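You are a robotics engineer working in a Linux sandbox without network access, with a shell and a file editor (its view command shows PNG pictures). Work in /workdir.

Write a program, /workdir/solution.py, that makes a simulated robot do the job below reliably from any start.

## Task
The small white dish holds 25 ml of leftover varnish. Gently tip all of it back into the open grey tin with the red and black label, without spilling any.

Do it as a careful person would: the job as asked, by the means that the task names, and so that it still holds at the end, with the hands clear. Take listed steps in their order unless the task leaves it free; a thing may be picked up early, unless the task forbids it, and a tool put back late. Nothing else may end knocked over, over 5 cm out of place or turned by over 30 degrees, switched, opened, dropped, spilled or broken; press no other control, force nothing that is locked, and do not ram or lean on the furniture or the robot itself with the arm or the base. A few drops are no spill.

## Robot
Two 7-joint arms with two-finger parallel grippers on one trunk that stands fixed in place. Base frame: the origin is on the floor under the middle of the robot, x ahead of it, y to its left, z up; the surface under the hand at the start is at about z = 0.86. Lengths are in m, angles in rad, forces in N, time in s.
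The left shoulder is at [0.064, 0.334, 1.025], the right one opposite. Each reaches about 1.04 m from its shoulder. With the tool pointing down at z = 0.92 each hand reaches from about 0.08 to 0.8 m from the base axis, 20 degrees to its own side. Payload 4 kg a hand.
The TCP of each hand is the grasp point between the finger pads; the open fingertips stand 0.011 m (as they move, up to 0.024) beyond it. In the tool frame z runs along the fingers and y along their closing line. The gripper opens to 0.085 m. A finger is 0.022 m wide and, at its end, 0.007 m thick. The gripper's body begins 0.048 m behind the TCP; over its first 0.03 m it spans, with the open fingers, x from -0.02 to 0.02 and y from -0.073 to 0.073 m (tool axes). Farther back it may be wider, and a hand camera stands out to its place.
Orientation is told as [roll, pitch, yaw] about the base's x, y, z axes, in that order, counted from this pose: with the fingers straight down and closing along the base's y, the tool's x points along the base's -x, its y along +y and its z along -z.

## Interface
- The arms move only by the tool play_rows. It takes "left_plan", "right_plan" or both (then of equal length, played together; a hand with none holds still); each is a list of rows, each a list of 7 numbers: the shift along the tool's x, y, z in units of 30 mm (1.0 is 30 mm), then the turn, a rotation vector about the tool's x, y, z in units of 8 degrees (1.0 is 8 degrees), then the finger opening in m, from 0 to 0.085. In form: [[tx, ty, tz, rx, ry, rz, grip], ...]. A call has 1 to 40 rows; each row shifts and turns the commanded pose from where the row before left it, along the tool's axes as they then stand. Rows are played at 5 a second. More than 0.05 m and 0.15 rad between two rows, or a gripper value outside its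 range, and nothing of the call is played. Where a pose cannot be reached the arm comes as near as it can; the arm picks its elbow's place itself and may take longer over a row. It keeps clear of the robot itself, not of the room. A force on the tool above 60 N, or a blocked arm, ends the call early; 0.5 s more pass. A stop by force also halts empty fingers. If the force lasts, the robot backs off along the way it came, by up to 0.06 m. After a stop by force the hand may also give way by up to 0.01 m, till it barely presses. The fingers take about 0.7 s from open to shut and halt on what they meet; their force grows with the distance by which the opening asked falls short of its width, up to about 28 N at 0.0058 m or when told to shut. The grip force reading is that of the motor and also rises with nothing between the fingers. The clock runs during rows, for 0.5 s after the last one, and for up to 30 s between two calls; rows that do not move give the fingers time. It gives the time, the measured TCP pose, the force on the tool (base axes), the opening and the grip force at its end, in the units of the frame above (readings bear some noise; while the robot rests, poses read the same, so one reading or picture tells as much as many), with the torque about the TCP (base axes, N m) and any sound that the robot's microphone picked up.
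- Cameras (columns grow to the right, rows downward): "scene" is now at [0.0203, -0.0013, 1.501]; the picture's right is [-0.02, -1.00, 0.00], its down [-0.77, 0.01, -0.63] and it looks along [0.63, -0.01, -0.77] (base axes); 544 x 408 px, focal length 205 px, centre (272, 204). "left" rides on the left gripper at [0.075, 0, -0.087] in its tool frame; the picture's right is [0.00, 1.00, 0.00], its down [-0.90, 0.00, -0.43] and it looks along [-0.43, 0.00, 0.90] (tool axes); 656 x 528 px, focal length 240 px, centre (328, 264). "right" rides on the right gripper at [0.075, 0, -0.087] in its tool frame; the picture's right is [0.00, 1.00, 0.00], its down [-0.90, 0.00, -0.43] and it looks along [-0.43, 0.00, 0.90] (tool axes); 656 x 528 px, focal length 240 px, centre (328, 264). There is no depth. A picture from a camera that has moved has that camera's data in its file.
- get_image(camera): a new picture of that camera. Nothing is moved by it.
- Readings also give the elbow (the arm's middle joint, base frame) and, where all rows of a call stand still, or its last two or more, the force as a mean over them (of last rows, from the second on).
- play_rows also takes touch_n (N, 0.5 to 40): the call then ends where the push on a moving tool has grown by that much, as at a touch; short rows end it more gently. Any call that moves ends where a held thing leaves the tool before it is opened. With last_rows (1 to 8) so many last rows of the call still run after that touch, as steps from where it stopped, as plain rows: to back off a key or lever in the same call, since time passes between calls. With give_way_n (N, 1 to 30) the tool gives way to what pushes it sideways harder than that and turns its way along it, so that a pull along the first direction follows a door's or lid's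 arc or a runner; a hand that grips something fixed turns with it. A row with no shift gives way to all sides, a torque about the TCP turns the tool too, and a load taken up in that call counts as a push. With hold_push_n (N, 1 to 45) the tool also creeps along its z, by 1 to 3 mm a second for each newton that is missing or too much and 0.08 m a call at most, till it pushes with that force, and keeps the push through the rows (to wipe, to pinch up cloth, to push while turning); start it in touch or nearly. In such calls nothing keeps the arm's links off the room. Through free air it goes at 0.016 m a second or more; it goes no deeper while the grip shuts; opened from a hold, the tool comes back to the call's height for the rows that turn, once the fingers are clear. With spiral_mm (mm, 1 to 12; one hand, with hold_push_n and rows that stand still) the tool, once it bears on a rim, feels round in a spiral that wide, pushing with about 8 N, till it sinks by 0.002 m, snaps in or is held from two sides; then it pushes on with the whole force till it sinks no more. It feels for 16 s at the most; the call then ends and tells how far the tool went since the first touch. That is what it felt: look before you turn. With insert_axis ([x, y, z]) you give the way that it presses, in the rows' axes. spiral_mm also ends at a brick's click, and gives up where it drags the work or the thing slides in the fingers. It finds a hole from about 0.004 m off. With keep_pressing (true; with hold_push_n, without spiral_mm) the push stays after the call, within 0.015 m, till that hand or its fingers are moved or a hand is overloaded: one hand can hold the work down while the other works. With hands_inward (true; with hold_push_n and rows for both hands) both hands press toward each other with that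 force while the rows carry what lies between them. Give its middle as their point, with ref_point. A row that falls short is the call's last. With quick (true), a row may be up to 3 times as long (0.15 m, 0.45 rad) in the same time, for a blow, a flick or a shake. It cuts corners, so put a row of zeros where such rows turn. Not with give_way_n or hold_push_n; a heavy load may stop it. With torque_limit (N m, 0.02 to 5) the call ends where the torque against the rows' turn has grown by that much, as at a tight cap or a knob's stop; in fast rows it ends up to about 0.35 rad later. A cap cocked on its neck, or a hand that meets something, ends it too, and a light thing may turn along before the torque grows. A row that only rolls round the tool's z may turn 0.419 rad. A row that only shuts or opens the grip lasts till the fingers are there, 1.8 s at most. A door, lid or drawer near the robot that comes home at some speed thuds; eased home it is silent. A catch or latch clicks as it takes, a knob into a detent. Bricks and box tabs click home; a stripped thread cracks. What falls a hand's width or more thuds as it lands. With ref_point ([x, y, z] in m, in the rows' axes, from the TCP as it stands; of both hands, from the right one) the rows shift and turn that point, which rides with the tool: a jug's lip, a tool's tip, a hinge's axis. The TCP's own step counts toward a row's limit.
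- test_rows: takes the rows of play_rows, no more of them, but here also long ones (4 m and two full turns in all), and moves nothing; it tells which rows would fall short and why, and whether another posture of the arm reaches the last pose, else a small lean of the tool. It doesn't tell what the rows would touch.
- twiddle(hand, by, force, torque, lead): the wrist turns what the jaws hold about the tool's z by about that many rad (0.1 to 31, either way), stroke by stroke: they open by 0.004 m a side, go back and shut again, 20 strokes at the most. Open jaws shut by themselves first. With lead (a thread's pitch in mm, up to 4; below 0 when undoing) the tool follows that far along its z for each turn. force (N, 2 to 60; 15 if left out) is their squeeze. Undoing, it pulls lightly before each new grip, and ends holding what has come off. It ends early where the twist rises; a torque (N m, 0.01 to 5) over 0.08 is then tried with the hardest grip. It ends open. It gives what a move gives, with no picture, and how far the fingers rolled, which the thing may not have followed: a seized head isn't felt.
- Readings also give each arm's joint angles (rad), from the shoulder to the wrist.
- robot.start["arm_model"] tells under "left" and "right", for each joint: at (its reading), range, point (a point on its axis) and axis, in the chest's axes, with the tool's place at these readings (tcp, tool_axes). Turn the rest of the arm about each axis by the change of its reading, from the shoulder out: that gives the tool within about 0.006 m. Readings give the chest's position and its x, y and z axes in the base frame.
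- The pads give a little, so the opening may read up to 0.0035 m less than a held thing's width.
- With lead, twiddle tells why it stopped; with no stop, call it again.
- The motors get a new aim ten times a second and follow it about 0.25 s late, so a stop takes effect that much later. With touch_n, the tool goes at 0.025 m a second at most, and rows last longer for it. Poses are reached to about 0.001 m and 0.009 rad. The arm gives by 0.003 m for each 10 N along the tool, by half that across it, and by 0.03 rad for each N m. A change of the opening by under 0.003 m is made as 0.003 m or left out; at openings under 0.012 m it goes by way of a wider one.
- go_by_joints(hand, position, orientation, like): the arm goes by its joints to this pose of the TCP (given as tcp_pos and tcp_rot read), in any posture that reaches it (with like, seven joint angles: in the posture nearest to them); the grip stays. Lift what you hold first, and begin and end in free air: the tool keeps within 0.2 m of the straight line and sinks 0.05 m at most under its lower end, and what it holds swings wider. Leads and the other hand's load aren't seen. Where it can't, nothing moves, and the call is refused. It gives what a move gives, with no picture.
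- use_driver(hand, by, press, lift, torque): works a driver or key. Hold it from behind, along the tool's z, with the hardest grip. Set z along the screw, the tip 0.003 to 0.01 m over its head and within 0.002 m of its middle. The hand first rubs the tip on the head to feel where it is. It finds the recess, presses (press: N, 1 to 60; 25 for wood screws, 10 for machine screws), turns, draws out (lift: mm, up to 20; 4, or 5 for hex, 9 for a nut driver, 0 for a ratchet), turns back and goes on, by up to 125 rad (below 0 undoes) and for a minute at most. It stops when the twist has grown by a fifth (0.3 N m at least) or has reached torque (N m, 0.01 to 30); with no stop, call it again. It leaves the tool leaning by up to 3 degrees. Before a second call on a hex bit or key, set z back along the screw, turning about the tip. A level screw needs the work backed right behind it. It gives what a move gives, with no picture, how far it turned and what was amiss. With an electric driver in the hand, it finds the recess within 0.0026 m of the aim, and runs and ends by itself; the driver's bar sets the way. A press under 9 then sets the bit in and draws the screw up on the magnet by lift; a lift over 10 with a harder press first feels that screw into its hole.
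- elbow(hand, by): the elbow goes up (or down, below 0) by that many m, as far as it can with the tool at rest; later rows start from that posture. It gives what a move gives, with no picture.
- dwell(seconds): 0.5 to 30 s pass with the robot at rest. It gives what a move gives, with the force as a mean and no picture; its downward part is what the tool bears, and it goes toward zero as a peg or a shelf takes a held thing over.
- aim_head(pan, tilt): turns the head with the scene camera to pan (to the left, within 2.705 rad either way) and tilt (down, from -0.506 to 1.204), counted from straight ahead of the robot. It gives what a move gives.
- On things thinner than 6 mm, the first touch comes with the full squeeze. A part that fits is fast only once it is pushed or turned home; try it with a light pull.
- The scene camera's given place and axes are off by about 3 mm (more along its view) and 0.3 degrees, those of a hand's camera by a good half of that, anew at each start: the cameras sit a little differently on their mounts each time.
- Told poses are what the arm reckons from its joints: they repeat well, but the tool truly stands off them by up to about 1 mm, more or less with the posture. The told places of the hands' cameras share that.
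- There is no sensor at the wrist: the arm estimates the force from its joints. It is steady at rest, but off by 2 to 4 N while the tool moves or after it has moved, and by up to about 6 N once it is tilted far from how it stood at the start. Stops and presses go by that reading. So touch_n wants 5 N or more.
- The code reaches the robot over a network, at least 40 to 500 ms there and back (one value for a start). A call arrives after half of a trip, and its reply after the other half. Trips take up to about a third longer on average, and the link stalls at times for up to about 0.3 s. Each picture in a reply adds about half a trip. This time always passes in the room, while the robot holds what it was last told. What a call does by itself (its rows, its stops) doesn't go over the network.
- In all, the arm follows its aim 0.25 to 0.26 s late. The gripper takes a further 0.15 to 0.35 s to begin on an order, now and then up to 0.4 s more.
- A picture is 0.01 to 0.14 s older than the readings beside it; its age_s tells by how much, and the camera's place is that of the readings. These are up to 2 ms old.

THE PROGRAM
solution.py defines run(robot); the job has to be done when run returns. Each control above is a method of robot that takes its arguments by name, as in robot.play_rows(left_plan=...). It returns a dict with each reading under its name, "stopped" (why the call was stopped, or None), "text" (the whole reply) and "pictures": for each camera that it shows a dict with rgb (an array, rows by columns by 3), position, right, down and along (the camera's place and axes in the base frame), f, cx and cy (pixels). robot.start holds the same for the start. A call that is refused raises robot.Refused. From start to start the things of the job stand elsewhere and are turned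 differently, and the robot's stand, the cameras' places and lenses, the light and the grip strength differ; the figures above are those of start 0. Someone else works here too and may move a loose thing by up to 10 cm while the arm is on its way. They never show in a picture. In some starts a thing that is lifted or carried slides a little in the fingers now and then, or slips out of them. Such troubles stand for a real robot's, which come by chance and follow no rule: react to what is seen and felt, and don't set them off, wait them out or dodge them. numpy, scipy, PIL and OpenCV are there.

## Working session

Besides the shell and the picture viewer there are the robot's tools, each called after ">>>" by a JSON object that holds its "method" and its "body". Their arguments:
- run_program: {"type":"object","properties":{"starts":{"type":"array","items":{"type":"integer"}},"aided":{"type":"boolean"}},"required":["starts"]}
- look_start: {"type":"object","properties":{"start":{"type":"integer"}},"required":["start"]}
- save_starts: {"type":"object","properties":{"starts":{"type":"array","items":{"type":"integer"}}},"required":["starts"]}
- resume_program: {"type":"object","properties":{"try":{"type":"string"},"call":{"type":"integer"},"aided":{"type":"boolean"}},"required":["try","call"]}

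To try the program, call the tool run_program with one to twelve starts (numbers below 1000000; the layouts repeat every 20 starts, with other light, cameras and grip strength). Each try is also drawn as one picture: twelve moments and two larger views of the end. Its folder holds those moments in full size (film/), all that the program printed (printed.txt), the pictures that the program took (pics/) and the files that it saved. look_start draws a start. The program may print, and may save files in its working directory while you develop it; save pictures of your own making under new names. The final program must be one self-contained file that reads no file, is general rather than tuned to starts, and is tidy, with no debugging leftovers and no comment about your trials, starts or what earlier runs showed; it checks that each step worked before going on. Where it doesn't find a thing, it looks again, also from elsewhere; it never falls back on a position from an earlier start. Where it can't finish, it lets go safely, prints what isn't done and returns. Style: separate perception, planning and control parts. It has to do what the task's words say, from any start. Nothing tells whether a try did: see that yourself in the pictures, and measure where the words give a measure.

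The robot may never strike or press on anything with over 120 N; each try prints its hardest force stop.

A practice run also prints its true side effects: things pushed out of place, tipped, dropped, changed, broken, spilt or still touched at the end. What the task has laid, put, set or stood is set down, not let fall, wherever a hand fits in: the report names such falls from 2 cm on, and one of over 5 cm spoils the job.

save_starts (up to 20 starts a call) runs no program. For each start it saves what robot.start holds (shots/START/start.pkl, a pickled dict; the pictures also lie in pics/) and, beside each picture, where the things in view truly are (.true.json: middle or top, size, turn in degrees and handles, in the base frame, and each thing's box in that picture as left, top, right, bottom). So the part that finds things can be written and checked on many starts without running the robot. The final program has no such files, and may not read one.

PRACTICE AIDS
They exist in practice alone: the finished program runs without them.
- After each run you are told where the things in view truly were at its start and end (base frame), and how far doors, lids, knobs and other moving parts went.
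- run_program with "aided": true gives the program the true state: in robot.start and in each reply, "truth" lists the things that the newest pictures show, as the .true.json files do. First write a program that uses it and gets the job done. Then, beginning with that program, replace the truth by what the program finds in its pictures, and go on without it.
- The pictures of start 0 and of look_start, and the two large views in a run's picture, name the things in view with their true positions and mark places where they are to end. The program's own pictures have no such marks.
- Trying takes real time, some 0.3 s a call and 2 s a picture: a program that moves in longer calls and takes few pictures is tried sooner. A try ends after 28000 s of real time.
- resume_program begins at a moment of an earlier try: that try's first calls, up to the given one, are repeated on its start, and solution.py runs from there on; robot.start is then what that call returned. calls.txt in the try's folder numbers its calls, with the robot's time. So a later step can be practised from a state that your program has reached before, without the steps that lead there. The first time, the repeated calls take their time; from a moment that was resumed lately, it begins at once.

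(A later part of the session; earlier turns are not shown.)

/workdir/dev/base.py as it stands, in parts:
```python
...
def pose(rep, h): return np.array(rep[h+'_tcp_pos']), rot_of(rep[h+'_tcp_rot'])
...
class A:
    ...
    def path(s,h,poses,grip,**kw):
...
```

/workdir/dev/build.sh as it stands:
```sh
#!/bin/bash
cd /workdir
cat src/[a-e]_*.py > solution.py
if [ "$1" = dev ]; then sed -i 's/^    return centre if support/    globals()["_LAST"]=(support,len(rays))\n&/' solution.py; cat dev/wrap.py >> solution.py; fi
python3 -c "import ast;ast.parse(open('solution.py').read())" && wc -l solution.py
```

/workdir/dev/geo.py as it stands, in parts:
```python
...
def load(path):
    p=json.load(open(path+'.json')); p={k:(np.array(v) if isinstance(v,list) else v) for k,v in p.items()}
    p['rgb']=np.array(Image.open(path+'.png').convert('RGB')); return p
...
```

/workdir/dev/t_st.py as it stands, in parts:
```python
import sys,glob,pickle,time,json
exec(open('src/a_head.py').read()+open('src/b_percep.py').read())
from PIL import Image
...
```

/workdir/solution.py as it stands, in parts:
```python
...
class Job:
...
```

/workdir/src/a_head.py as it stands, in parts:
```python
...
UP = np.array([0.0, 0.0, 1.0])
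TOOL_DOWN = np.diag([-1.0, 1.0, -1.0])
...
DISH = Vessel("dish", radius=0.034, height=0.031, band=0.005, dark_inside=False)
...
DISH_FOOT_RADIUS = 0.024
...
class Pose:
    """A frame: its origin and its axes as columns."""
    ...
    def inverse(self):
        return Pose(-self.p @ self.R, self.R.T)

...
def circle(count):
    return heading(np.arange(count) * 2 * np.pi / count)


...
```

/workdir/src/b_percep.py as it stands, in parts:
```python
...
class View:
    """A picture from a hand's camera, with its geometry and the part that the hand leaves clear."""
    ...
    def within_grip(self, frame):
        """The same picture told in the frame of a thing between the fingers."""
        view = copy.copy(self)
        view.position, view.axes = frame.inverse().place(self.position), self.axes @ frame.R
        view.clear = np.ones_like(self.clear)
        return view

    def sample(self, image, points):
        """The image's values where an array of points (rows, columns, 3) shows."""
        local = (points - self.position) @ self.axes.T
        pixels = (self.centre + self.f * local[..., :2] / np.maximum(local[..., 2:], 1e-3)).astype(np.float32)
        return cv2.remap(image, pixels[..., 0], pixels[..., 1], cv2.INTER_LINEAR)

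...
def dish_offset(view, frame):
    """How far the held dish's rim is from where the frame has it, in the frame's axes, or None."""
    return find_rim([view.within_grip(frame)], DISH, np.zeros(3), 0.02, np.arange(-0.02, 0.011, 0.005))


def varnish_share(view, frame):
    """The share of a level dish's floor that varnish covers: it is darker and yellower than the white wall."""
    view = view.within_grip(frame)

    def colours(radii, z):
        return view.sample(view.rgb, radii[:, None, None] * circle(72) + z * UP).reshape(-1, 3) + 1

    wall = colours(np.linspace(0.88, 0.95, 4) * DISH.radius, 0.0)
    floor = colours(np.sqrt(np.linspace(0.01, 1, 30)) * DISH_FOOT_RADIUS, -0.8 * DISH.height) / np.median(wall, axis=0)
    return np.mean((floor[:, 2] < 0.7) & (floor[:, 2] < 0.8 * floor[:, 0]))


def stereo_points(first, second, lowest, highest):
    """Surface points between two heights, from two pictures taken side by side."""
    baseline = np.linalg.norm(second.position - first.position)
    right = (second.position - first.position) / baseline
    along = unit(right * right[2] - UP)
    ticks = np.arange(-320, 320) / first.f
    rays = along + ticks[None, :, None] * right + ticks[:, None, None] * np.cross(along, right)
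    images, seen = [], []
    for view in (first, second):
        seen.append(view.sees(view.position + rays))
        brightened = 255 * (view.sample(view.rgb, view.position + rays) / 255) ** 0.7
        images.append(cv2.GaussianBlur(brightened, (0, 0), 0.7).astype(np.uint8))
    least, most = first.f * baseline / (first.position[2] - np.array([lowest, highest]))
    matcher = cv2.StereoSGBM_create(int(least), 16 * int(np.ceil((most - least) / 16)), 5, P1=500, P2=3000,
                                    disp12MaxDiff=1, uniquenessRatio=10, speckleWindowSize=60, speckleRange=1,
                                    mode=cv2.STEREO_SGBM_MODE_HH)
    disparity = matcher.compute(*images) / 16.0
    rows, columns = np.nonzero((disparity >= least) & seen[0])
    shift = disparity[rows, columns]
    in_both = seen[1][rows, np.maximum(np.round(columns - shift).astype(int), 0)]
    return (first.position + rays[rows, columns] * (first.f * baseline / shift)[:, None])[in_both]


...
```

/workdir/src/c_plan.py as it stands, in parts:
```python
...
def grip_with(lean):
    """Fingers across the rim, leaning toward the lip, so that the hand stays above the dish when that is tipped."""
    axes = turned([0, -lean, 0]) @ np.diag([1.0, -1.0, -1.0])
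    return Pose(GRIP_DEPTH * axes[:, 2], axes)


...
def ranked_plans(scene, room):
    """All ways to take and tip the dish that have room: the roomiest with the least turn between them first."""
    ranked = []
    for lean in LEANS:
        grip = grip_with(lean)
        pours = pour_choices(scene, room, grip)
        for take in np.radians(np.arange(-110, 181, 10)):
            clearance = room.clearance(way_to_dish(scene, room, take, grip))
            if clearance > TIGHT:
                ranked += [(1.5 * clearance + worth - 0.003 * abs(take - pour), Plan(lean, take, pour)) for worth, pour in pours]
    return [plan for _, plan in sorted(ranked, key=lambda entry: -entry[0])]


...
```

View /workdir/pics/a.png

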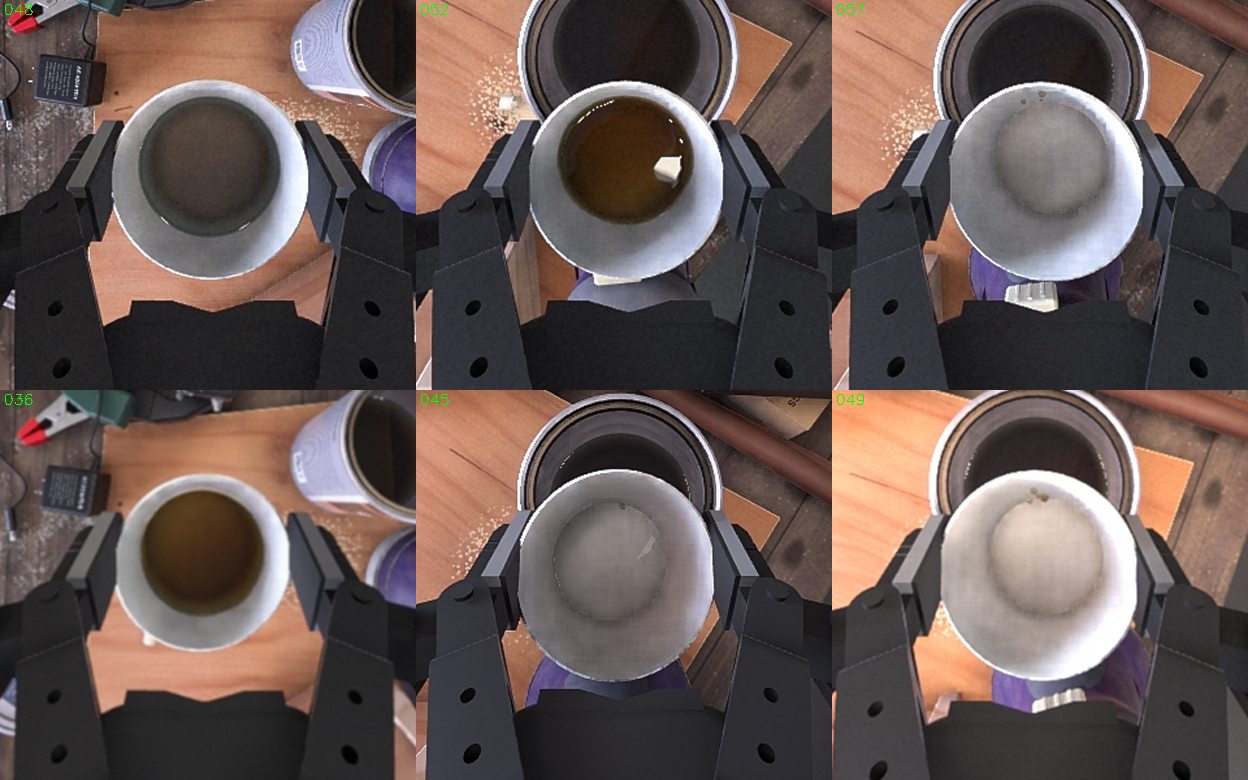

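```bash
cd /workdir && cat > dev/t_fill.py <<'EOF'
import sys,glob,pickle,re,numpy as np
sys.path.insert(0,'.')
exec(''.join(open(f).read() for f in sorted(glob.glob('src/[a-c]_*.py'))))
for d in sorted(sum([glob.glob(f'runs/{g}_*') for g in sys.argv[1:]],[])):
    L=open(d+'/log.txt').read()
    lean=np.radians(float(re.findall(r'PLAN \[ *(\d+)',L)[-1]))
    out=[]
    fs=[f for f in sorted(glob.glob(d+'/*.pkl'))]
    recs=[pickle.load(open(f,'rb')) for f in fs]
    recs=[r for r in recs if 'see_grip' in r['who']][-5:]
    for k,r in enumerate(recs):
        Ls=r['last']; pose=Pose(np.array(Ls['right_tcp_pos']),Rotation.from_euler('xyz',Ls['right_tcp_rot']).as_matrix()@TOOL_DOWN)
        v=View(r['pictures']['right'],True); fr=pose@grip_with(lean).inverse()
        off=dish_offset(v,fr); fr=fr@Pose(off,np.eye(3)); w=v.within_grip(fr)
        col=lambda radii,z: w.sample(w.rgb,radii[:,None,None]*circle(72)+z*UP).reshape(-1,3)+1
        wall=col(np.linspace(0.88,0.95,4)*DISH.radius,0.0)
        fl=col(np.sqrt(np.linspace(0.01,1,30))*DISH_FOOT_RADIUS,-0.8*DISH.height)/np.median(wall,axis=0)
        s='b%.2f/%.2f/%.2f'%tuple(np.percentile(fl[:,2],[2,50,90]))
        if k==2:
            rr=np.arange(0.02,0.032,0.0001); im=w.sample(w.rgb[...,2].copy(),circle(72)[:,None]*rr[None,:,None]-0.016*UP)
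            g=ndimage.gaussian_filter1d(im,4,axis=1,order=1); s+=' pool %.1f'%(1000*np.median(rr[g.argmax(1)]))
        if k in(1,2,4): out.append(s)
    print(d[5:],*out)
EOF
python3 dev/t_fill.py 021 022
```

```text
021_start0 b0.26/0.32/0.35 b0.06/0.10/0.14 pool 26.6 b0.51/0.72/0.92
021_start1 b0.31/0.39/0.40 b0.11/0.14/0.15 pool 26.8 b0.58/0.80/0.90
021_start17 b0.31/0.38/0.40 b0.29/0.35/0.37 pool 27.6 b0.55/0.77/0.89
021_start4 b0.23/0.33/0.38 b0.22/0.32/0.38 pool 27.5 b0.46/0.68/0.80
021_start5 b0.06/0.12/0.18 b0.24/0.34/0.38 pool 27.7 b0.52/0.75/0.86
021_start6 b0.06/0.11/0.18 b0.25/0.34/0.38 pool 27.7 b0.49/0.73/0.83
022_start10 b0.27/0.37/0.41 b0.06/0.13/0.14 pool 26.8 b0.51/0.75/0.89
022_start11 b0.28/0.38/0.41 b0.05/0.13/0.14 pool 26.7 b0.49/0.74/0.85
022_start13 b0.06/0.13/0.16 b0.27/0.36/0.40 pool 27.6 b0.56/0.80/0.96
022_start14 b0.11/0.15/0.16 b0.11/0.14/0.15 pool 26.9 b0.53/0.77/0.88
022_start15 b0.23/0.33/0.38 b0.24/0.33/0.37 pool 27.7 b0.42/0.62/0.71
022_start16 b0.30/0.39/0.42 b0.27/0.36/0.41 pool 27.6 b0.57/0.80/0.88
022_start18 b0.27/0.34/0.37 b0.27/0.34/0.37 pool 27.5 b0.49/0.73/0.83
022_start19 b0.29/0.38/0.41 b0.26/0.35/0.40 pool 27.8 b0.57/0.80/0.96
022_start7 b0.30/0.39/0.41 b0.27/0.34/0.37 pool 27.8 b0.54/0.78/0.89
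022_start8 b0.26/0.34/0.39 b0.06/0.13/0.14 pool 26.4 b0.48/0.71/0.83
```

```bash
cd /workdir && cat dev/t_room.py; grep test runs/022_start13/log.txt runs/022_start15/log.txt | cut -c150-330 | head -20
```

```text
import sys,glob,pickle,time,json
exec(''.join(open(f).read() for f in sorted(glob.glob('src/[abc]_*.py'))))
from PIL import Image
np.set_printoptions(precision=0,suppress=True,linewidth=200)
out=[]
for d in sys.argv[1:]:
    f=sorted(glob.glob(d+'/scene*.pk'))[0]; dish,tin,H,c=pickle.load(open(f,'rb'))
    grid=level_grid(c+Relief.REACH*np.array([1,1,0]),Relief.REACH,Relief.CELL,Relief.LOWEST)
    sc=Scene(dish,tin,Relief(grid,ndimage.minimum_filter(H,3) if '009' in d else H)); room=Room(sc)
    print(d)
    if len(sys.argv)<6:
      for lean in LEANS:
        g=grip_with(lean)
        print(' %d take'%np.degrees(lean+.001),' '.join('%2d'%(1000*room.clearance(way_to_dish(sc,room,a,g))) for a in np.radians(np.arange(-110,181,10))),'| pour',' '.join('%2d'%(1000*room.clearance(way_of_pour(sc,a,g,FULL_TILT))) for a in np.radians(np.arange(-100,-9,10))))
    im=cv2.applyColorMap(np.clip((H-0.85)/0.2*255,0,255).astype(np.uint8),cv2.COLORMAP_TURBO)[...,::-1].copy()
    out.append(cv2.resize(im[::-1,::-1],None,fx=3,fy=3,interpolation=cv2.INTER_NEAREST)[60:-60,60:-60])
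while len(out)%2: out.append(out[0]*0)
Image.fromarray(np.vstack([np.hstack(out[i:i+2]) for i in range(0,len(out),2)])).save('pics/a.png')
 T[357, -121] right hand would fall short: row 6, 11 (row 6: joint 6 at its end (1 is at the shoulder); short by 0.003 m and 0.0 rad; another posture of the arm rea
 T[357, -121] right hand would fall short: row 6 (row 6: joint 6 at its end (1 is at the shoulder); short by 0.003 m and 0.0 rad; no clear posture reaches the last 
 T[357, -121] every row is in reach
0 T[407, -121] right hand would fall short: row 3, 4, 5, 6 (row 3: joint 6 at its end (1 is at the shoulder); short by 0.029 m and 0.489 rad; another posture of the 
0 T[407, -121] right hand would fall short: row 3, 4, 5 (row 3: joint 6 at its end (1 is at the shoulder); short by 0.029 m and 0.489 rad; no clear posture reaches t
0 T[407, -121] right hand would fall short: row 3, 4, 5, 6 (row 3: joint 6 at its end (1 is at the shoulder); short by 0.032 m and 0.506 rad; another posture of the 
0 T[407, -121] right hand would fall short: row 3, 4, 5 (row 3: joint 6 at its end (1 is at the shoulder); short by 0.032 m and 0.506 rad; no clear posture reaches t
0 T[407, -121] right hand would fall short: row 3, 5 (row 3: joint 6 at its end (1 is at the shoulder); short by 0.011 m and 0.157 rad; another posture of the arm re
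0 T[407, -121] right hand would fall short: row 3, 5 (row 3: joint 6 at its end (1 is at the shoulder); short by 0.011 m and 0.157 rad; no clear posture reaches the 
0 T[407, -121] right hand would fall short: row 3, 5 (row 3: joint 6 at its end (1 is at the shoulder); short by 0.004 m and 0.07 rad; another posture of the arm rea
0 T[407, -121] right hand would fall short: row 3, 5 (row 3: joint 6 at its end (1 is at the shoulder); short by 0.004 m and 0.07 rad; no clear posture reaches the l
0 T[407, -121] right hand would fall short: row 3, 4, 5 (row 3: joint 6 at its end (1 is at the shoulder); short by 0.02 m and 0.279 rad; another posture of the arm 
0 T[407, -121] right hand would fall short: row 3, 4, 5 (row 3: joint 6 at its end (1 is at the shoulder); short by 0.02 m and 0.279 rad; no clear posture reaches th
0 T[407, -121] right hand would fall short: row 3, 4, 5, 6 (row 3: joint 6 at its end (1 is at the shoulder); short by 0.021 m and 0.349 rad; another posture of the 
0 T[407, -121] right hand would fall short: row 3, 4, 5 (row 3: joint 6 at its end (1 is at the shoulder); short by 0.021 m and 0.349 rad; no clear posture reaches t
0 T[407, -121] right hand would fall short: row 3, 5 (row 3: joint 6 at its end (1 is at the shoulder); short by 0.017 m and 0.262 rad; another posture of the arm re
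0 T[407, -121] right hand would fall short: row 3, 5 (row 3: joint 6 at its end (1 is at the shoulder); short by 0.017 m and 0.262 rad; no clear posture reaches the 
0 T[407, -121] right hand would fall short: row 2, 4 (row 2: joint 6 at its end (1 is at the shoulder); short by 0.009 m and 0.122 rad; another posture of the arm re
0 T[407, -121] right hand would fall short: row 2, 4 (row 2: joint 6 at its end (1 is at the shoulder); short by 0.009 m and 0.122 rad; no clear posture reaches the 
0 T[407, -121] every row is in reach
```

```bash
cd /workdir && echo "         " $(seq -110 10 180); python3 dev/t_room.py runs/022_start13 runs/022_start15 runs/022_start18 runs/021_start0
```

```text
          -110 -100 -90 -80 -70 -60 -50 -40 -30 -20 -10 0 10 20 30 40 50 60 70 80 90 100 110 120 130 140 150 160 170 180
runs/022_start13
 24 take  7  6  6  5  6  6  8  1  0  1 11 13 11  9  9 11 11  4  0  0  6  5  6  6  8 11 14 19 18 16 | pour 20 15 15 23 21 21 25 22 22 25
 30 take  7  6  6  5  6  6  8  0  0  0  4  2  0  0  0  0  4  0  0  0  6  5  6  7  8 11 14 18 16 15 | pour 25 24 23 23 23 25 25 25 25 25
 36 take  7  6  6  5  6  6  8  0  0  0  0  0  0  0  0  0  0  0  0  0  6  5  6  6  8 11 13 16 14 15 | pour 25 24 23 23 24 25 25 25 25 25
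 42 take  7  6  6  5  6  5  6  0  0  0  0  0  0  0  0  0  0  0  0  0  6  5  6  6  8  9 11 13 13 13 | pour 25 25 24 24 25 25 25 25 25 25
runs/022_start15
 24 take 25 25 23 16 13 11 10  9  6  6 13 20 16 15 14 16 20 14  7  5  9 17 20 13  9 10 11 13 17 23 | pour 19 15 14 22 24 24 24 24 24 24
 30 take 25 24 21 16 13 11 10  9  2  0  6  8  3  3  2  5 10  7  2  0  9 17 20 14  9 10 12 14 16 22 | pour 24 24 24 24 24 24 24 24 24 24
 36 take 25 22 21 15 14 11  9  9  0  0  0  2  0  0  0  0  0  0  0  0  9 17 19 14 10 10 11 14 15 21 | pour 25 25 25 24 25 25 24 24 25 24
 42 take 25 20 17  8  7  5  6  8  0  0  0  0  0  0  0  0  0  0  0  0  9 17 17 15 11  9 11 15 16 20 | pour 25 25 25 25 25 25 25 25 25 25
runs/022_start18
 24 take 10  8  7  7  7  9 11  4  0  4 16 15 12 11 12 11 16  7  2  1  7  7  7  9 11 14 17 17 12 10 | pour 20 16 16 24 22 22 23 22 21 22
 30 take 10  8  7  7  7  9 11  3  0  0  8  6  3  2  2  5 10  0  0  0  7  7  7  9 11 13 15 16 11  8 | pour 21 23 25 25 25 25 25 25 25 22
 36 take 10  8  7  7  8  9 11  2  0  0  2  0  0  0  0  0  2  0  0  0  7  7  7  9 11 13 13 13 10  7 | pour 22 25 25 25 25 25 25 25 25 24
 42 take 10  8  7  7  7  5  6  2  0  0  0  0  0  0  0  0  0  0  0  0  7  7  7  9  9  7 11 12  9  7 | pour 23 25 25 25 25 25 25 25 25 25
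runs/021_start0
 24 take 25 25 25 21 17 18 16  8  6 10 16 20 18 16 17 19 19 12  8  7 12 20 22 18 18 18 17 21 23 21 | pour 21 17 17 23 22 22 22 19 19 22
 30 take 25 25 25 21 18 17 16  7  4  3  8  9  6  5  4  7 13  4  3  5 12 20 21 19 18 17 18 21 22 20 | pour 25 25 25 25 22 22 22 22 22 22
 36 take 25 23 23 21 18 18 16  7  0  0  1  0  0  0  0  0  4  0  0  0 12 20 18 19 17 17 18 22 21 19 | pour 25 25 25 24 22 22 23 23 23 22
 42 take 25 21 19 12  3  0  3  8  0  0  0  0  0  0  0  0  0  0  0  0 12 17 16 19 17 15 19 22 19 17 | pour 25 25 25 24 23 23 24 24 24 23
```

```bash
cd /workdir && python3 - <<'EOF'
s=open('src/c_plan.py').read()
s=s.replace("0.003 * abs(take - pour)","0.004 * abs(take - pour)")
open('src/c_plan.py','w').write(s)
s=open('src/b_percep.py').read()
old=s[s.index('def varnish_share'):s.index('def stereo_points')]
new='''def varnish_share(view, frame):
    """The share of a level dish's floor that varnish covers: beside the white wall it is dark or, where thin, yellow."""
    view = view.within_grip(frame)

    def colours(radii, z):
        return view.sample(view.rgb, radii[:, None, None] * circle(72) + z * UP).reshape(-1, 3) + 1

    wall = colours(np.linspace(0.88, 0.95, 4) * DISH.radius, 0.0)
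    floor = colours(np.sqrt(np.linspace(0.01, 1, 30)) * DISH_FOOT_RADIUS, -0.8 * DISH.height)
    red, _, blue = (floor / np.median(wall, axis=0)).T
    return np.mean((blue < 0.35) | ((blue < 0.7) & (blue < 0.8 * red)))


'''
s=s.replace(old,new)
open('src/b_percep.py','w').write(s)
EOF
cat > dev/fake.py <<'EOF'

_kind=int(os.environ.get('NOPE',0)) if False else None
_sv=Job.survey; _ld=Job.lift_dish; _n=[0,0]
def _which(self): return FAKES[int(round(abs(self.robot.start['right_tcp_pos'][0])*1e4))%len(FAKES)]
def _survey(self):
    _sv(self); _n[0]+=1; k=_which(self)
    if _n[0]==1:
        print('fake',k)
        if k=='dish': self.scene=replace(self.scene,dish=self.scene.dish+[0.0,0.06,0])
        if k=='dishsmall': self.scene=replace(self.scene,dish=self.scene.dish+[0.008,0.009,0])
        if k=='tin': self.scene=replace(self.scene,tin=self.scene.tin+[0.02,-0.06,0])
def _lift(self):
    _ld(self); _n[1]+=1
    if _n[1]==1 and _which(self)=='tinlate': self.scene=replace(self.scene,tin=self.scene.tin+[0.04,-0.06,0])
Job.survey=_survey; Job.lift_dish=_lift
EOF
sed -i '/^_kind/d' dev/fake.py
dev/build.sh dev && echo "FAKES=['tinlate']" >> solution.py && cat dev/fake.py >> solution.py
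```

```text
897 solution.py
```

>>> {"method": "run_program", "body": {"starts": [21,28], "aided": true}}

```text
start 21: the program ran to its end; ended at 211 s after 108 calls; force stops 0; side effects: none; picture: runs/023_start21/film.png
truly, at the start (base frame, m): glue dish middle [0.543, -0.018, 0.881], turned 0.0 degrees; polyurethane tin middle [0.357, -0.121, 0.926], turned -137.0 degrees; speed dial middle [0.238, 0.053, 1.012], turned to 100.0 degrees (shut 0.0, open 200.0); sander switch middle [0.307, -0.03, 0.999], slid to -0.004 (shut -0.004, open 0.004); orbital sander middle [0.255, 0.031, 0.951], turned 128.0 degrees; beer caddy middle [0.392, 0.256, 0.942], turned 32.0 degrees; green-jawed bar clamp middle [0.345, -0.406, 0.904], turned 70.0 degrees; block plane middle [0.3, -0.297, 0.926], turned 33.0 degrees; black-jawed bar clamp middle [0.49, -0.331, 0.945], turned 79.0 degrees; black-jawed bar clamp middle [0.4, -0.383, 0.915], turned 60.0 degrees; cardboard box lid middle [0.307, -0.3, 0.904], turned to -0.0 degrees (shut 0.0, open 150.0); clamp trigger middle [0.401, -0.363, 0.948], turned to -0.0 degrees (shut 0.0, open 22.0); dust box middle [0.209, 0.09, 0.912], turned 128.0 degrees; clamp release lever middle [0.435, -0.357, 0.948], turned to -0.0 degrees (shut 0.0, open 14.0); claw hammer middle [0.346, -0.249, 0.872], turned 4.0 degrees; clamp trigger middle [0.313, -0.379, 0.942], turned to -0.0 degrees (shut 0.0, open 22.0)
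truly, at the end (base frame, m): glue dish middle [0.542, -0.019, 0.881], turned 0.0 degrees; polyurethane tin middle [0.357, -0.121, 0.926], turned -137.0 degrees; wood shaving middle [0.553, 0.052, 0.871], turned 175.0 degrees; mains adapter middle [0.632, -0.097, 0.88], turned 82.0 degrees; wood shaving middle [0.519, 0.053, 0.869], turned -130.0 degrees; wood shaving middle [0.616, -0.018, 0.863], turned -20.0 degrees; glue cap middle [0.447, 0.572, 1.097], turned 28.0 degrees; sander switch middle [0.307, -0.03, 0.999], slid to -0.004 (shut -0.004, open 0.004); wood shaving middle [0.418, -0.025, 0.871], turned 120.0 degrees; green-jawed bar clamp middle [0.554, -0.309, 0.913], turned 68.0 degrees; black-jawed bar clamp middle [0.491, -0.331, 0.945], turned 79.0 degrees; black-jawed bar clamp middle [0.502, -0.309, 0.895], turned 79.0 degrees; spring clamp handle middle [0.63, -0.161, 0.869], turned to -0.0 degrees (shut 0.0, open 34.0); barrel plug middle [0.697, -0.054, 0.864], turned 100.0 degrees; plywood work board middle [0.424, 0.1, 0.863], turned 90.0 degrees; polyurethane tin lid middle [0.68, 0.1, 0.863], turned 90.0 degrees
truly, parts that move: speed dial turns from 0 (shut) to 200 (open) degrees: 100 at the start, 100 to 100 on the way, 100 at the end; sander switch slides from -4 (shut) to 4 (open) mm: -4 at the start, -4 to -4 on the way, -4 at the end; cardboard box lid turns from 0 (shut) to 150 (open) degrees: -0 at the start, -0 to -0 on the way, -0 at the end; clamp trigger turns from 0 (shut) to 22 (open) degrees: -0 at the start, -0 to -0 on the way, -0 at the end; clamp release lever turns from 0 (shut) to 14 (open) degrees: -0 at the start, -0 to -0 on the way, -0 at the end; clamp trigger turns from 0 (shut) to 22 (open) degrees: -0 at the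 start, -0 to -0 on the way, -0 at the end; clamp trigger turns from 0 (shut) to 22 (open) degrees: -0 at the start, -0 to -0 on the way, -0 at the end; sanding pad turns from 0 (shut) to 360 (open) degrees: 0 at the start, 0 to 0 on the way, 0 at the end
fake tinlate
Trouble: the tin is no longer where it was.
Done: the varnish is in the tin and the dish stands in its place.

start 28: the program ran to its end; ended at 223 s after 100 calls; force stops 0; side effects: none; picture: runs/023_start28/film.png
truly, at the start (base frame, m): glue dish middle [0.551, -0.033, 0.881], turned 170.0 degrees; polyurethane tin middle [0.407, -0.121, 0.926], turned -137.0 degrees; speed dial middle [0.288, 0.053, 1.012], turned to 100.0 degrees (shut 0.0, open 200.0); sander switch middle [0.357, -0.029, 0.999], slid to -0.004 (shut -0.004, open 0.004); orbital sander middle [0.305, 0.031, 0.951], turned 128.0 degrees; dust box middle [0.259, 0.09, 0.912], turned 128.0 degrees; beer caddy middle [0.442, 0.256, 0.942], turned 32.0 degrees; sanding pad middle [0.325, 0.005, 0.872], turned to 0.0 degrees (shut 0.0, open 360.0); block plane middle [0.35, -0.297, 0.926], turned 33.0 degrees; wood shaving middle [0.468, -0.024, 0.871], turned 120.0 degrees; clamp trigger middle [0.363, -0.379, 0.942], turned to -0.0 degrees (shut 0.0, open 22.0); plywood work board middle [0.474, 0.1, 0.863], turned 90.0 degrees; green-jawed bar clamp middle [0.395, -0.406, 0.904], turned 70.0 degrees; cardboard box lid middle [0.357, -0.3, 0.904], turned to -0.0 degrees (shut 0.0, open 150.0); clamp trigger middle [0.451, -0.363, 0.948], turned to -0.0 degrees (shut 0.0, open 22.0); clamp release lever middle [0.396, -0.382, 0.931], turned to -0.0 degrees (shut 0.0, open 14.0)
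truly, at the end (base frame, m): glue dish middle [0.552, -0.032, 0.881], turned 170.0 degrees; polyurethane tin middle [0.407, -0.121, 0.926], turned -137.0 degrees; glue cap middle [0.497, 0.572, 1.097], turned 28.0 degrees; sander switch middle [0.357, -0.029, 0.999], slid to -0.004 (shut -0.004, open 0.004); black-jawed bar clamp middle [0.541, -0.331, 0.945], turned 79.0 degrees; wood shaving middle [0.468, -0.024, 0.871], turned 120.0 degrees; wood shaving middle [0.603, 0.052, 0.871], turned 175.0 degrees; speed dial middle [0.288, 0.053, 1.012], turned to 100.0 degrees (shut 0.0, open 200.0); green-jawed bar clamp middle [0.604, -0.309, 0.913], turned 68.0 degrees; mains adapter middle [0.682, -0.097, 0.88], turned 82.0 degrees; orbital sander middle [0.305, 0.031, 0.951], turned 128.0 degrees; black-jawed bar clamp middle [0.552, -0.308, 0.895], turned 79.0 degrees; beer caddy middle [0.442, 0.256, 0.942], turned 32.0 degrees; plywood work board middle [0.474, 0.1, 0.863], turned 90.0 degrees; spring clamp handle middle [0.68, -0.161, 0.869], turned to -0.0 degrees (shut 0.0, open 34.0); wood glue bottle middle [0.497, 0.572, 0.974], turned 28.0 degrees
truly, parts that move: speed dial turns from 0 (shut) to 200 (open) degrees: 100 at the start, 100 to 100 on the way, 100 at the end; sander switch slides from -4 (shut) to 4 (open) mm: -4 at the start, -4 to -4 on the way, -4 at the end; sanding pad turns from 0 (shut) to 360 (open) degrees: 0 at the start, 0 to 0 on the way, 0 at the end; clamp trigger turns from 0 (shut) to 22 (open) degrees: -0 at the start, -0 to -0 on the way, -0 at the end; cardboard box lid turns from 0 (shut) to 150 (open) degrees: -0 at the start, -0 to -0 on the way, -0 at the end; clamp trigger turns from 0 (shut) to 22 (open) degrees: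 -0 at the start, -0 to -0 on the way, -0 at the end; clamp release lever turns from 0 (shut) to 14 (open) degrees: -0 at the start, -0 to -0 on the way, -0 at the end; clamp release lever turns from 0 (shut) to 14 (open) degrees: -0 at the start, -0 to -0 on the way, -0 at the end
fake tinlate
Trouble: the tin is no longer where it was.
Done: the varnish is in the tin and the dish stands in its place.
```

```bash
cd /workdir && python3 dev/sum.py 023; dev/build.sh dev && echo "FAKES=['dish','tin','dishsmall']" >> solution.py && cat dev/fake.py >> solution.py
```

```text
== runs/023_start21
   PLAN [ 36. -70. -64.] dish [546.5 -17.  893.1] tin [ 359.4 -120.6  982.7] top 1.016 clear [25. 25.]
   TIN False [0. 0. 0.] support 1.00 rays 90
   TIN False [0. 0. 0.] support 0.97 rays 90
   PLAN [ 24. -80. -64.] dish [545.1 -17.8 894.7] tin [ 359.5 -120.8  984.1] top 1.02 clear [25. 24.]
   TIN True [-1.3 -0.2  0. ] support 1.00 rays 58
   grips [ 0.7 -0.3 0.7] 0.88 [ 1. 0.5 -0.4] 0.87 [ 1.5 0.3 -0.2] 1.00 [0.6 0.4 0.1] 1.00 [1. 0.7 0.6] 1.00 [-1.4 -0.3 -0. ] 0.97 [-1.3 0.3 -1.3] 0.96 [-1.1 0.4 -1.3] 0.99 [-1. 0.6 -0.7] 0.99 [-0.7 0.4 -1.1] 0.00
   test_rows 16 tilts ['0', '0', '0', '10', '1', '0', '0', '0', '10', '0'] mingap 66.4
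== runs/023_start28
   PLAN [ 30. -70. -68.] dish [549.7 -33.5 893.9] tin [ 405.7 -121.4  984.7] top 1.02 clear [25. 25.]
   TIN False [0. 0. 0.] support 0.98 rays 90
   TIN False [0. 0. 0.] support 1.00 rays 90
   PLAN [ 24. -10. -48.] dish [548.7 -32.8 894.5] tin [ 405.6 -121.3  985. ] top 1.02 clear [25. 23.]
   TIN True [0.4 0.3 0. ] support 1.00 rays 58
   grips [-0. -0.8 -0.7] 1.00 [ 0.2 -0.4 -1.4] 0.97 [ 0.2 -0.7 -1.2] 1.00 [ 0.2 -0.4 -0.6] 1.00 [ 0.7 -0.4 -0.4] 1.00 [-0.4 -0.1 -1.4] 1.00 [-0.1 -0.3 -2.1] 1.00 [-0.1 -0.3 -2.1] 1.00 [ 0.5 -0.5 -1.2] 0.98 [ 0.4 -0.7 -1.3] 0.00
   test_rows 8 tilts ['0', '0', '0', '10', '0', '0', '0', '0', '10', '0'] mingap 66.1
897 solution.py
```

>>> {"method": "run_program", "body": {"starts": [22,23,24,26], "aided": true}}

```text
start 22: the program ran to its end; ended at 160 s after 86 calls; force stops 0; side effects: none; picture: runs/024_start22/film.png
truly, at the start (base frame, m): glue dish middle [0.505, -0.015, 0.881], turned -79.0 degrees; polyurethane tin middle [0.357, -0.121, 0.926], turned -137.0 degrees; speed dial middle [0.238, 0.053, 1.012], turned to 100.0 degrees (shut 0.0, open 200.0); sander switch middle [0.307, -0.03, 0.999], slid to -0.004 (shut -0.004, open 0.004); orbital sander middle [0.255, 0.031, 0.951], turned 128.0 degrees; beer caddy middle [0.392, 0.256, 0.942], turned 32.0 degrees; green-jawed bar clamp middle [0.345, -0.406, 0.904], turned 70.0 degrees; block plane middle [0.3, -0.297, 0.926], turned 33.0 degrees; clamp trigger middle [0.401, -0.363, 0.948], turned to -0.0 degrees (shut 0.0, open 22.0); cardboard box lid middle [0.307, -0.3, 0.904], turned to -0.0 degrees (shut 0.0, open 150.0); clamp trigger middle [0.313, -0.379, 0.942], turned to -0.0 degrees (shut 0.0, open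 22.0); black-jawed bar clamp middle [0.4, -0.383, 0.915], turned 60.0 degrees; clamp release lever middle [0.435, -0.357, 0.948], turned to -0.0 degrees (shut 0.0, open 14.0); black-jawed bar clamp middle [0.49, -0.331, 0.945], turned 79.0 degrees; clamp release lever middle [0.346, -0.382, 0.931], turned to -0.0 degrees (shut 0.0, open 14.0); dust box middle [0.209, 0.09, 0.912], turned 128.0 degrees
truly, at the end (base frame, m): glue dish middle [0.504, -0.014, 0.881], turned -78.0 degrees; polyurethane tin middle [0.357, -0.121, 0.926], turned -137.0 degrees; glue cap middle [0.447, 0.572, 1.097], turned 28.0 degrees; sander switch middle [0.307, -0.03, 0.999], slid to -0.004 (shut -0.004, open 0.004); wood shaving middle [0.553, 0.052, 0.871], turned 175.0 degrees; wood shaving middle [0.418, -0.025, 0.871], turned 120.0 degrees; black-jawed bar clamp middle [0.491, -0.331, 0.945], turned 79.0 degrees; speed dial middle [0.238, 0.053, 1.012], turned to 100.0 degrees (shut 0.0, open 200.0); mains adapter middle [0.632, -0.097, 0.88], turned 82.0 degrees; green-jawed bar clamp middle [0.554, -0.309, 0.913], turned 68.0 degrees; orbital sander middle [0.255, 0.031, 0.951], turned 128.0 degrees; bottle cap middle [0.706, 0.451, 1.09], turned -23.0 degrees; bottle cap middle [0.717, 0.385, 1.09], turned -70.0 degrees; black-jawed bar clamp middle [0.502, -0.309, 0.895], turned 79.0 degrees; beer caddy middle [0.392, 0.256, 0.942], turned 32.0 degrees; plywood work board middle [0.424, 0.1, 0.863], turned 90.0 degrees
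truly, parts that move: speed dial turns from 0 (shut) to 200 (open) degrees: 100 at the start, 100 to 100 on the way, 100 at the end; sander switch slides from -4 (shut) to 4 (open) mm: -4 at the start, -4 to -4 on the way, -4 at the end; clamp trigger turns from 0 (shut) to 22 (open) degrees: -0 at the start, -0 to -0 on the way, -0 at the end; cardboard box lid turns from 0 (shut) to 150 (open) degrees: -0 at the start, -0 to -0 on the way, -0 at the end; clamp trigger turns from 0 (shut) to 22 (open) degrees: -0 at the start, -0 to -0 on the way, -0 at the end; clamp release lever turns from 0 (shut) to 14 (open) degrees: -0 at the start, -0 to -0 on the way, -0 at the end; clamp release lever turns from 0 (shut) to 14 (open) degrees: -0 at the start, -0 to -0 on the way, -0 at the end; clamp trigger turns from 0 (shut) to 22 (open) degrees: -0 at the start, -0 to -0 on the way, -0 at the end
fake dish
Trouble: the dish is no longer where it was.
Done: the varnish is in the tin and the dish stands in its place.

start 23: the program ran to its end; ended at 161 s after 74 calls; force stops 0; side effects: none; picture: runs/024_start23/film.png
truly, at the start (base frame, m): glue dish middle [0.503, -0.131, 0.881], turned 35.0 degrees; polyurethane tin middle [0.357, -0.171, 0.926], turned -137.0 degrees; sander switch middle [0.307, -0.079, 0.999], slid to -0.004 (shut -0.004, open 0.004); speed dial middle [0.238, 0.003, 1.012], turned to 100.0 degrees (shut 0.0, open 200.0); clamp trigger middle [0.401, -0.413, 0.948], turned to -0.0 degrees (shut 0.0, open 22.0); clamp trigger middle [0.313, -0.429, 0.942], turned to -0.0 degrees (shut 0.0, open 22.0); green-jawed bar clamp middle [0.345, -0.456, 0.904], turned 70.0 degrees; clamp release lever middle [0.435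, -0.406, 0.948], turned to -0.0 degrees (shut 0.0, open 14.0); block plane middle [0.3, -0.347, 0.926], turned 33.0 degrees; orbital sander middle [0.255, -0.019, 0.951], turned 128.0 degrees; clamp release lever middle [0.346, -0.432, 0.931], turned to -0.0 degrees (shut 0.0, open 14.0); sliding jaw middle [0.439, -0.443, 0.953], slid to -0.0 (shut -0.04, open 0.15); cardboard box lid middle [0.307, -0.35, 0.904], turned to -0.0 degrees (shut 0.0, open 150.0); black-jawed bar clamp middle [0.4, -0.433, 0.915], turned 60.0 degrees; sliding jaw middle [0.337, -0.468, 0.927], slid to -0.0 (shut -0.05, open 0.14); clamp trigger middle [0.46, -0.373, 0.925], turned to -0.0 degrees (shut 0.0, open 22.0)
truly, at the end (base frame, m): glue dish middle [0.503, -0.131, 0.881], turned 35.0 degrees; polyurethane tin middle [0.357, -0.171, 0.926], turned -137.0 degrees; sander switch middle [0.307, -0.079, 0.999], slid to -0.004 (shut -0.004, open 0.004); black-jawed bar clamp middle [0.491, -0.381, 0.945], turned 79.0 degrees; green-jawed bar clamp middle [0.554, -0.359, 0.913], turned 68.0 degrees; black-jawed bar clamp middle [0.502, -0.358, 0.895], turned 79.0 degrees; mains adapter middle [0.632, -0.147, 0.88], turned 82.0 degrees; wood shaving middle [0.418, -0.074, 0.871], turned 120.0 degrees; black-jawed bar clamp middle [0.4, -0.433, 0.915], turned 60.0 degrees; wood shaving middle [0.553, 0.002, 0.871], turned 175.0 degrees; wood shaving middle [0.616, -0.068, 0.863], turned -20.0 degrees; spring clamp handle middle [0.63, -0.211, 0.869], turned to -0.0 degrees (shut 0.0, open 34.0); orbital sander middle [0.255, -0.019, 0.951], turned 128.0 degrees; adapter lead middle [0.661, -0.255, 0.886]; spring clamp middle [0.648, -0.233, 0.869], turned -145.0 degrees; speed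 dial middle [0.238, 0.003, 1.012], turned to 100.0 degrees (shut 0.0, open 200.0)
truly, parts that move: sander switch slides from -4 (shut) to 4 (open) mm: -4 at the start, -4 to -4 on the way, -4 at the end; speed dial turns from 0 (shut) to 200 (open) degrees: 100 at the start, 100 to 100 on the way, 100 at the end; clamp trigger turns from 0 (shut) to 22 (open) degrees: -0 at the start, -0 to -0 on the way, -0 at the end; clamp trigger turns from 0 (shut) to 22 (open) degrees: -0 at the start, -0 to -0 on the way, -0 at the end; clamp release lever turns from 0 (shut) to 14 (open) degrees: -0 at the start, -0 to -0 on the way, -0 at the end; clamp release lever turns from 0 (shut) to 14 (open) degrees: -0 at the start, -0 to -0 on the way, -0 at the end; sliding jaw slides from -40 (shut) to 150 (open) mm: -0 at the start, -0 to -0 on the way, 0 at the end; cardboard box lid turns from 0 (shut) to 150 (open) degrees: -0 at the start, -0 to -0 on the way, -0 at the end
fake dish
Trouble: the dish is no longer where it was.
Done: the varnish is in the tin and the dish stands in its place.

start 24: the program ran to its end; ended at 157 s after 80 calls; force stops 0; side effects: none; picture: runs/024_start24/film.png
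truly, at the start (base frame, m): glue dish middle [0.562, -0.019, 0.881], turned 113.0 degrees; polyurethane tin middle [0.407, -0.121, 0.926], turned -137.0 degrees; speed dial middle [0.288, 0.053, 1.012], turned to 100.0 degrees (shut 0.0, open 200.0); sander switch middle [0.357, -0.03, 0.999], slid to -0.004 (shut -0.004, open 0.004); orbital sander middle [0.305, 0.031, 0.951], turned 128.0 degrees; block plane middle [0.35, -0.297, 0.926], turned 33.0 degrees; dust box middle [0.259, 0.09, 0.912], turned 128.0 degrees; green-jawed bar clamp middle [0.395, -0.406, 0.904], turned 70.0 degrees; beer caddy middle [0.442, 0.256, 0.942], turned 32.0 degrees; cardboard box lid middle [0.357, -0.3, 0.904], turned to -0.0 degrees (shut 0.0, open 150.0); clamp trigger middle [0.363, -0.379, 0.942], turned to -0.0 degrees (shut 0.0, open 22.0); sanding pad middle [0.325, 0.005, 0.872], turned to 0.0 degrees (shut 0.0, open 360.0); clamp trigger middle [0.451, -0.363, 0.948], turned to -0.0 degrees (shut 0.0, open 22.0); black-jawed bar clamp middle [0.45, -0.383, 0.915], turned 60.0 degrees; claw hammer middle [0.396, -0.249, 0.872], turned 4.0 degrees; clamp release lever middle [0.396, -0.382, 0.931], turned to -0.0 degrees (shut 0.0, open 14.0)
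truly, at the end (base frame, m): glue dish middle [0.561, -0.018, 0.881], turned 123.0 degrees; polyurethane tin middle [0.407, -0.121, 0.926], turned -137.0 degrees; glue cap middle [0.497, 0.572, 1.097], turned 28.0 degrees; sander switch middle [0.357, -0.03, 0.999], slid to -0.004 (shut -0.004, open 0.004); wood shaving middle [0.603, 0.052, 0.871], turned 175.0 degrees; wood shaving middle [0.468, -0.025, 0.871], turned 120.0 degrees; black-jawed bar clamp middle [0.541, -0.331, 0.945], turned 79.0 degrees; mains adapter middle [0.682, -0.097, 0.88], turned 82.0 degrees; green-jawed bar clamp middle [0.604, -0.309, 0.913], turned 68.0 degrees; speed dial middle [0.288, 0.053, 1.012], turned to 100.0 degrees (shut 0.0, open 200.0); orbital sander middle [0.305, 0.031, 0.951], turned 128.0 degrees; black-jawed bar clamp middle [0.552, -0.309, 0.895], turned 79.0 degrees; beer caddy middle [0.442, 0.256, 0.942], turned 32.0 degrees; plywood work board middle [0.474, 0.1, 0.863], turned 90.0 degrees; spring clamp handle middle [0.68, -0.161, 0.869], turned to -0.0 degrees (shut 0.0, open 34.0); wood glue bottle middle [0.497, 0.572, 0.974], turned 28.0 degrees
truly, parts that move: speed dial turns from 0 (shut) to 200 (open) degrees: 100 at the start, 100 to 100 on the way, 100 at the end; sander switch slides from -4 (shut) to 4 (open) mm: -4 at the start, -4 to -4 on the way, -4 at the end; cardboard box lid turns from 0 (shut) to 150 (open) degrees: -0 at the start, -0 to -0 on the way, -0 at the end; clamp trigger turns from 0 (shut) to 22 (open) degrees: -0 at the start, -0 to -0 on the way, -0 at the end; sanding pad turns from 0 (shut) to 360 (open) degrees: 0 at the start, 0 to 0 on the way, 0 at the end; clamp trigger turns from 0 (shut) to 22 (open) degrees: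 -0 at the start, -0 to -0 on the way, -0 at the end; clamp release lever turns from 0 (shut) to 14 (open) degrees: -0 at the start, -0 to -0 on the way, -0 at the end; clamp release lever turns from 0 (shut) to 14 (open) degrees: -0 at the start, -0 to -0 on the way, -0 at the end
fake dish
Trouble: the dish is no longer where it was.
Done: the varnish is in the tin and the dish stands in its place.

start 26: the program ran to its end; ended at 231 s after 94 calls; force stops 0; side effects: none; picture: runs/024_start26/film.png
truly, at the start (base frame, m): glue dish middle [0.483, -0.012, 0.881], turned 2.0 degrees; polyurethane tin middle [0.357, -0.121, 0.926], turned -137.0 degrees; speed dial middle [0.238, 0.053, 1.012], turned to 100.0 degrees (shut 0.0, open 200.0); sander switch middle [0.307, -0.03, 0.999], slid to -0.004 (shut -0.004, open 0.004); orbital sander middle [0.255, 0.031, 0.951], turned 128.0 degrees; beer caddy middle [0.392, 0.256, 0.942], turned 32.0 degrees; green-jawed bar clamp middle [0.345, -0.406, 0.904], turned 70.0 degrees; block plane middle [0.3, -0.297, 0.926], turned 33.0 degrees; black-jawed bar clamp middle [0.4, -0.383, 0.915], turned 60.0 degrees; black-jawed bar clamp middle [0.49, -0.331, 0.945], turned 79.0 degrees; cardboard box lid middle [0.307, -0.3, 0.904], turned to -0.0 degrees (shut 0.0, open 150.0); clamp trigger middle [0.401, -0.363, 0.948], turned to -0.0 degrees (shut 0.0, open 22.0); clamp release lever middle [0.435, -0.357, 0.948], turned to -0.0 degrees (shut 0.0, open 14.0); clamp trigger middle [0.313, -0.379, 0.942], turned to -0.0 degrees (shut 0.0, open 22.0); dust box middle [0.209, 0.09, 0.912], turned 128.0 degrees; claw hammer middle [0.346, -0.249, 0.872], turned 4.0 degrees
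truly, at the end (base frame, m): glue dish middle [0.481, -0.009, 0.881], turned -4.0 degrees; polyurethane tin middle [0.357, -0.121, 0.926], turned -137.0 degrees; sander switch middle [0.307, -0.03, 0.999], slid to -0.004 (shut -0.004, open 0.004); speed dial middle [0.238, 0.053, 1.012], turned to 100.0 degrees (shut 0.0, open 200.0); wood shaving middle [0.418, -0.025, 0.871], turned 120.0 degrees; orbital sander middle [0.255, 0.031, 0.951], turned 128.0 degrees; wood shaving middle [0.553, 0.052, 0.871], turned 175.0 degrees; black-jawed bar clamp middle [0.491, -0.331, 0.945], turned 79.0 degrees; mains adapter middle [0.632, -0.097, 0.88], turned 82.0 degrees; beer caddy middle [0.392, 0.256, 0.942], turned 32.0 degrees; bottle cap middle [0.706, 0.451, 1.09], turned -23.0 degrees; bottle cap middle [0.717, 0.385, 1.09], turned -70.0 degrees; green-jawed bar clamp middle [0.554, -0.309, 0.913], turned 68.0 degrees; plywood work board middle [0.424, 0.1, 0.863], turned 90.0 degrees; black-jawed bar clamp middle [0.502, -0.309, 0.895], turned 79.0 degrees; wood glue bottle middle [0.447, 0.572, 0.974], turned 28.0 degrees
truly, parts that move: speed dial turns from 0 (shut) to 200 (open) degrees: 100 at the start, 100 to 100 on the way, 100 at the end; sander switch slides from -4 (shut) to 4 (open) mm: -4 at the start, -4 to -4 on the way, -4 at the end; cardboard box lid turns from 0 (shut) to 150 (open) degrees: -0 at the start, -0 to -0 on the way, -0 at the end; clamp trigger turns from 0 (shut) to 22 (open) degrees: -0 at the start, -0 to -0 on the way, -0 at the end; clamp release lever turns from 0 (shut) to 14 (open) degrees: -0 at the start, -0 to -0 on the way, -0 at the end; clamp trigger turns from 0 (shut) to 22 (open) degrees: -0 at the start, -0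 to -0 on the way, -0 at the end; clamp trigger turns from 0 (shut) to 22 (open) degrees: -0 at the start, -0 to -0 on the way, -0 at the end; clamp release lever turns from 0 (shut) to 14 (open) degrees: -0 at the start, -0 to -0 on the way, -0 at the end
fake tin
Trouble: the tin is no longer where it was.
Done: the varnish is in the tin and the dish stands in its place.
```

```bash
cd /workdir && python3 dev/sum.py 024
```

```text
== runs/024_start22
   PLAN [ 42.  30. -54.] dish [504.2  46.8 893.9] tin [ 356.4 -119.5  984.8] top 1.02 clear [15. 25.]
   PLAN [ 36. -20. -44.] dish [504.2 -13.2 893.6] tin [ 356.3 -119.6  984.7] top 1.02 clear [25. 25.]
   TIN True [ 2.4 -0.7  0. ] support 1.00 rays 53
   grips [-0.3 -0.1 0.6] 1.00 [-0.2 0.6 -0.4] 1.00 [-0. 0.6 -0. ] 1.00 [-0.3 1.2 0.8] 1.00 [-0.5 1. 0.7] 0.00
   test_rows 16 tilts ['0', '0', '0', '10', '1'] mingap 67.3
== runs/024_start23
   PLAN [ 36. -20. -51.] dish [501.7 -71.6 894. ] tin [ 356.  -171.4  984.9] top 1.02 clear [25. 25.]
   PLAN [ 42. -90. -71.] dish [ 501.9 -131.5  893.6] tin [ 356.1 -171.4  984.7] top 1.02 clear [25. 25.]
   TIN True [-0.2  0.1  0. ] support 1.00 rays 51
   grips [1.5 0.3 0.5] 0.94 [ 1.6 -1.2 -0.1] 0.97 [ 2.2 -1.1 -0. ] 0.98 [ 1.5 -0.9 0.2] 1.00 [ 0.9 -1.2 0.6] 0.00
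   test_rows 4 tilts ['0', '0', '0', '10', '0'] mingap 66.4
== runs/024_start24
   PLAN [ 42.  30. -48.] dish [562.8  39.3 899. ] tin [ 407.3 -121.8  989.8] top 1.024 clear [22. 25.]
   PLAN [ 36. -30. -48.] dish [562.8 -20.5 898.8] tin [ 407.3 -121.6  989.7] top 1.024 clear [24. 25.]
   TIN True [-0.5  0.7  0. ] support 1.00 rays 53
   grips [ 0.4 0.4 -0.6] 0.93 [ 0.5 -0.6 -0.3] 0.92 [ 0.5 -0.9 -0.3] 0.99 [ 0.4 -0.1 0.4] 1.00 [ 0.2 -0.2 -0.1] 0.00
   test_rows 10 tilts ['0', '0', '0', '10', '1'] mingap 65.9
== runs/024_start26
   PLAN [ 30.  20. -64.] dish [487.4  -9.8 900. ] tin [ 381.1 -179.3  989.4] top 1.028 clear [20. 25.]
   TIN False [0. 0. 0.] support 0.97 rays 90
   TIN False [0. 0. 0.] support 0.98 rays 90
   PLAN [ 24.  20. -64.] dish [485.3  -9.  900.1] tin [ 361.  -119.4  989.3] top 1.028 clear [25. 25.]
   TIN True [-1.5 -3.9  0. ] support 1.00 rays 60
   grips [ 0.4 -0.7 0.1] 1.00 [ 0.5 0.4 -1.3] 1.00 [ 0.2 0.4 -0.8] 1.00 [ 1.1 0.1 -0.3] 1.00 [ 1.3 -0.1 -0.4] 1.00 [-0. 0.1 0.7] 1.00 [ 0.3 0.5 -0.5] 1.00 [ 0.7 0.6 -0.4] 1.00 [0.1 0.6 0.1] 0.99 [-0.1 0.5 -0.2] 0.02
   test_rows 2 tilts ['0', '0', '0', '10', '0', '0', '0', '1', '9', '1'] mingap 65.2
```

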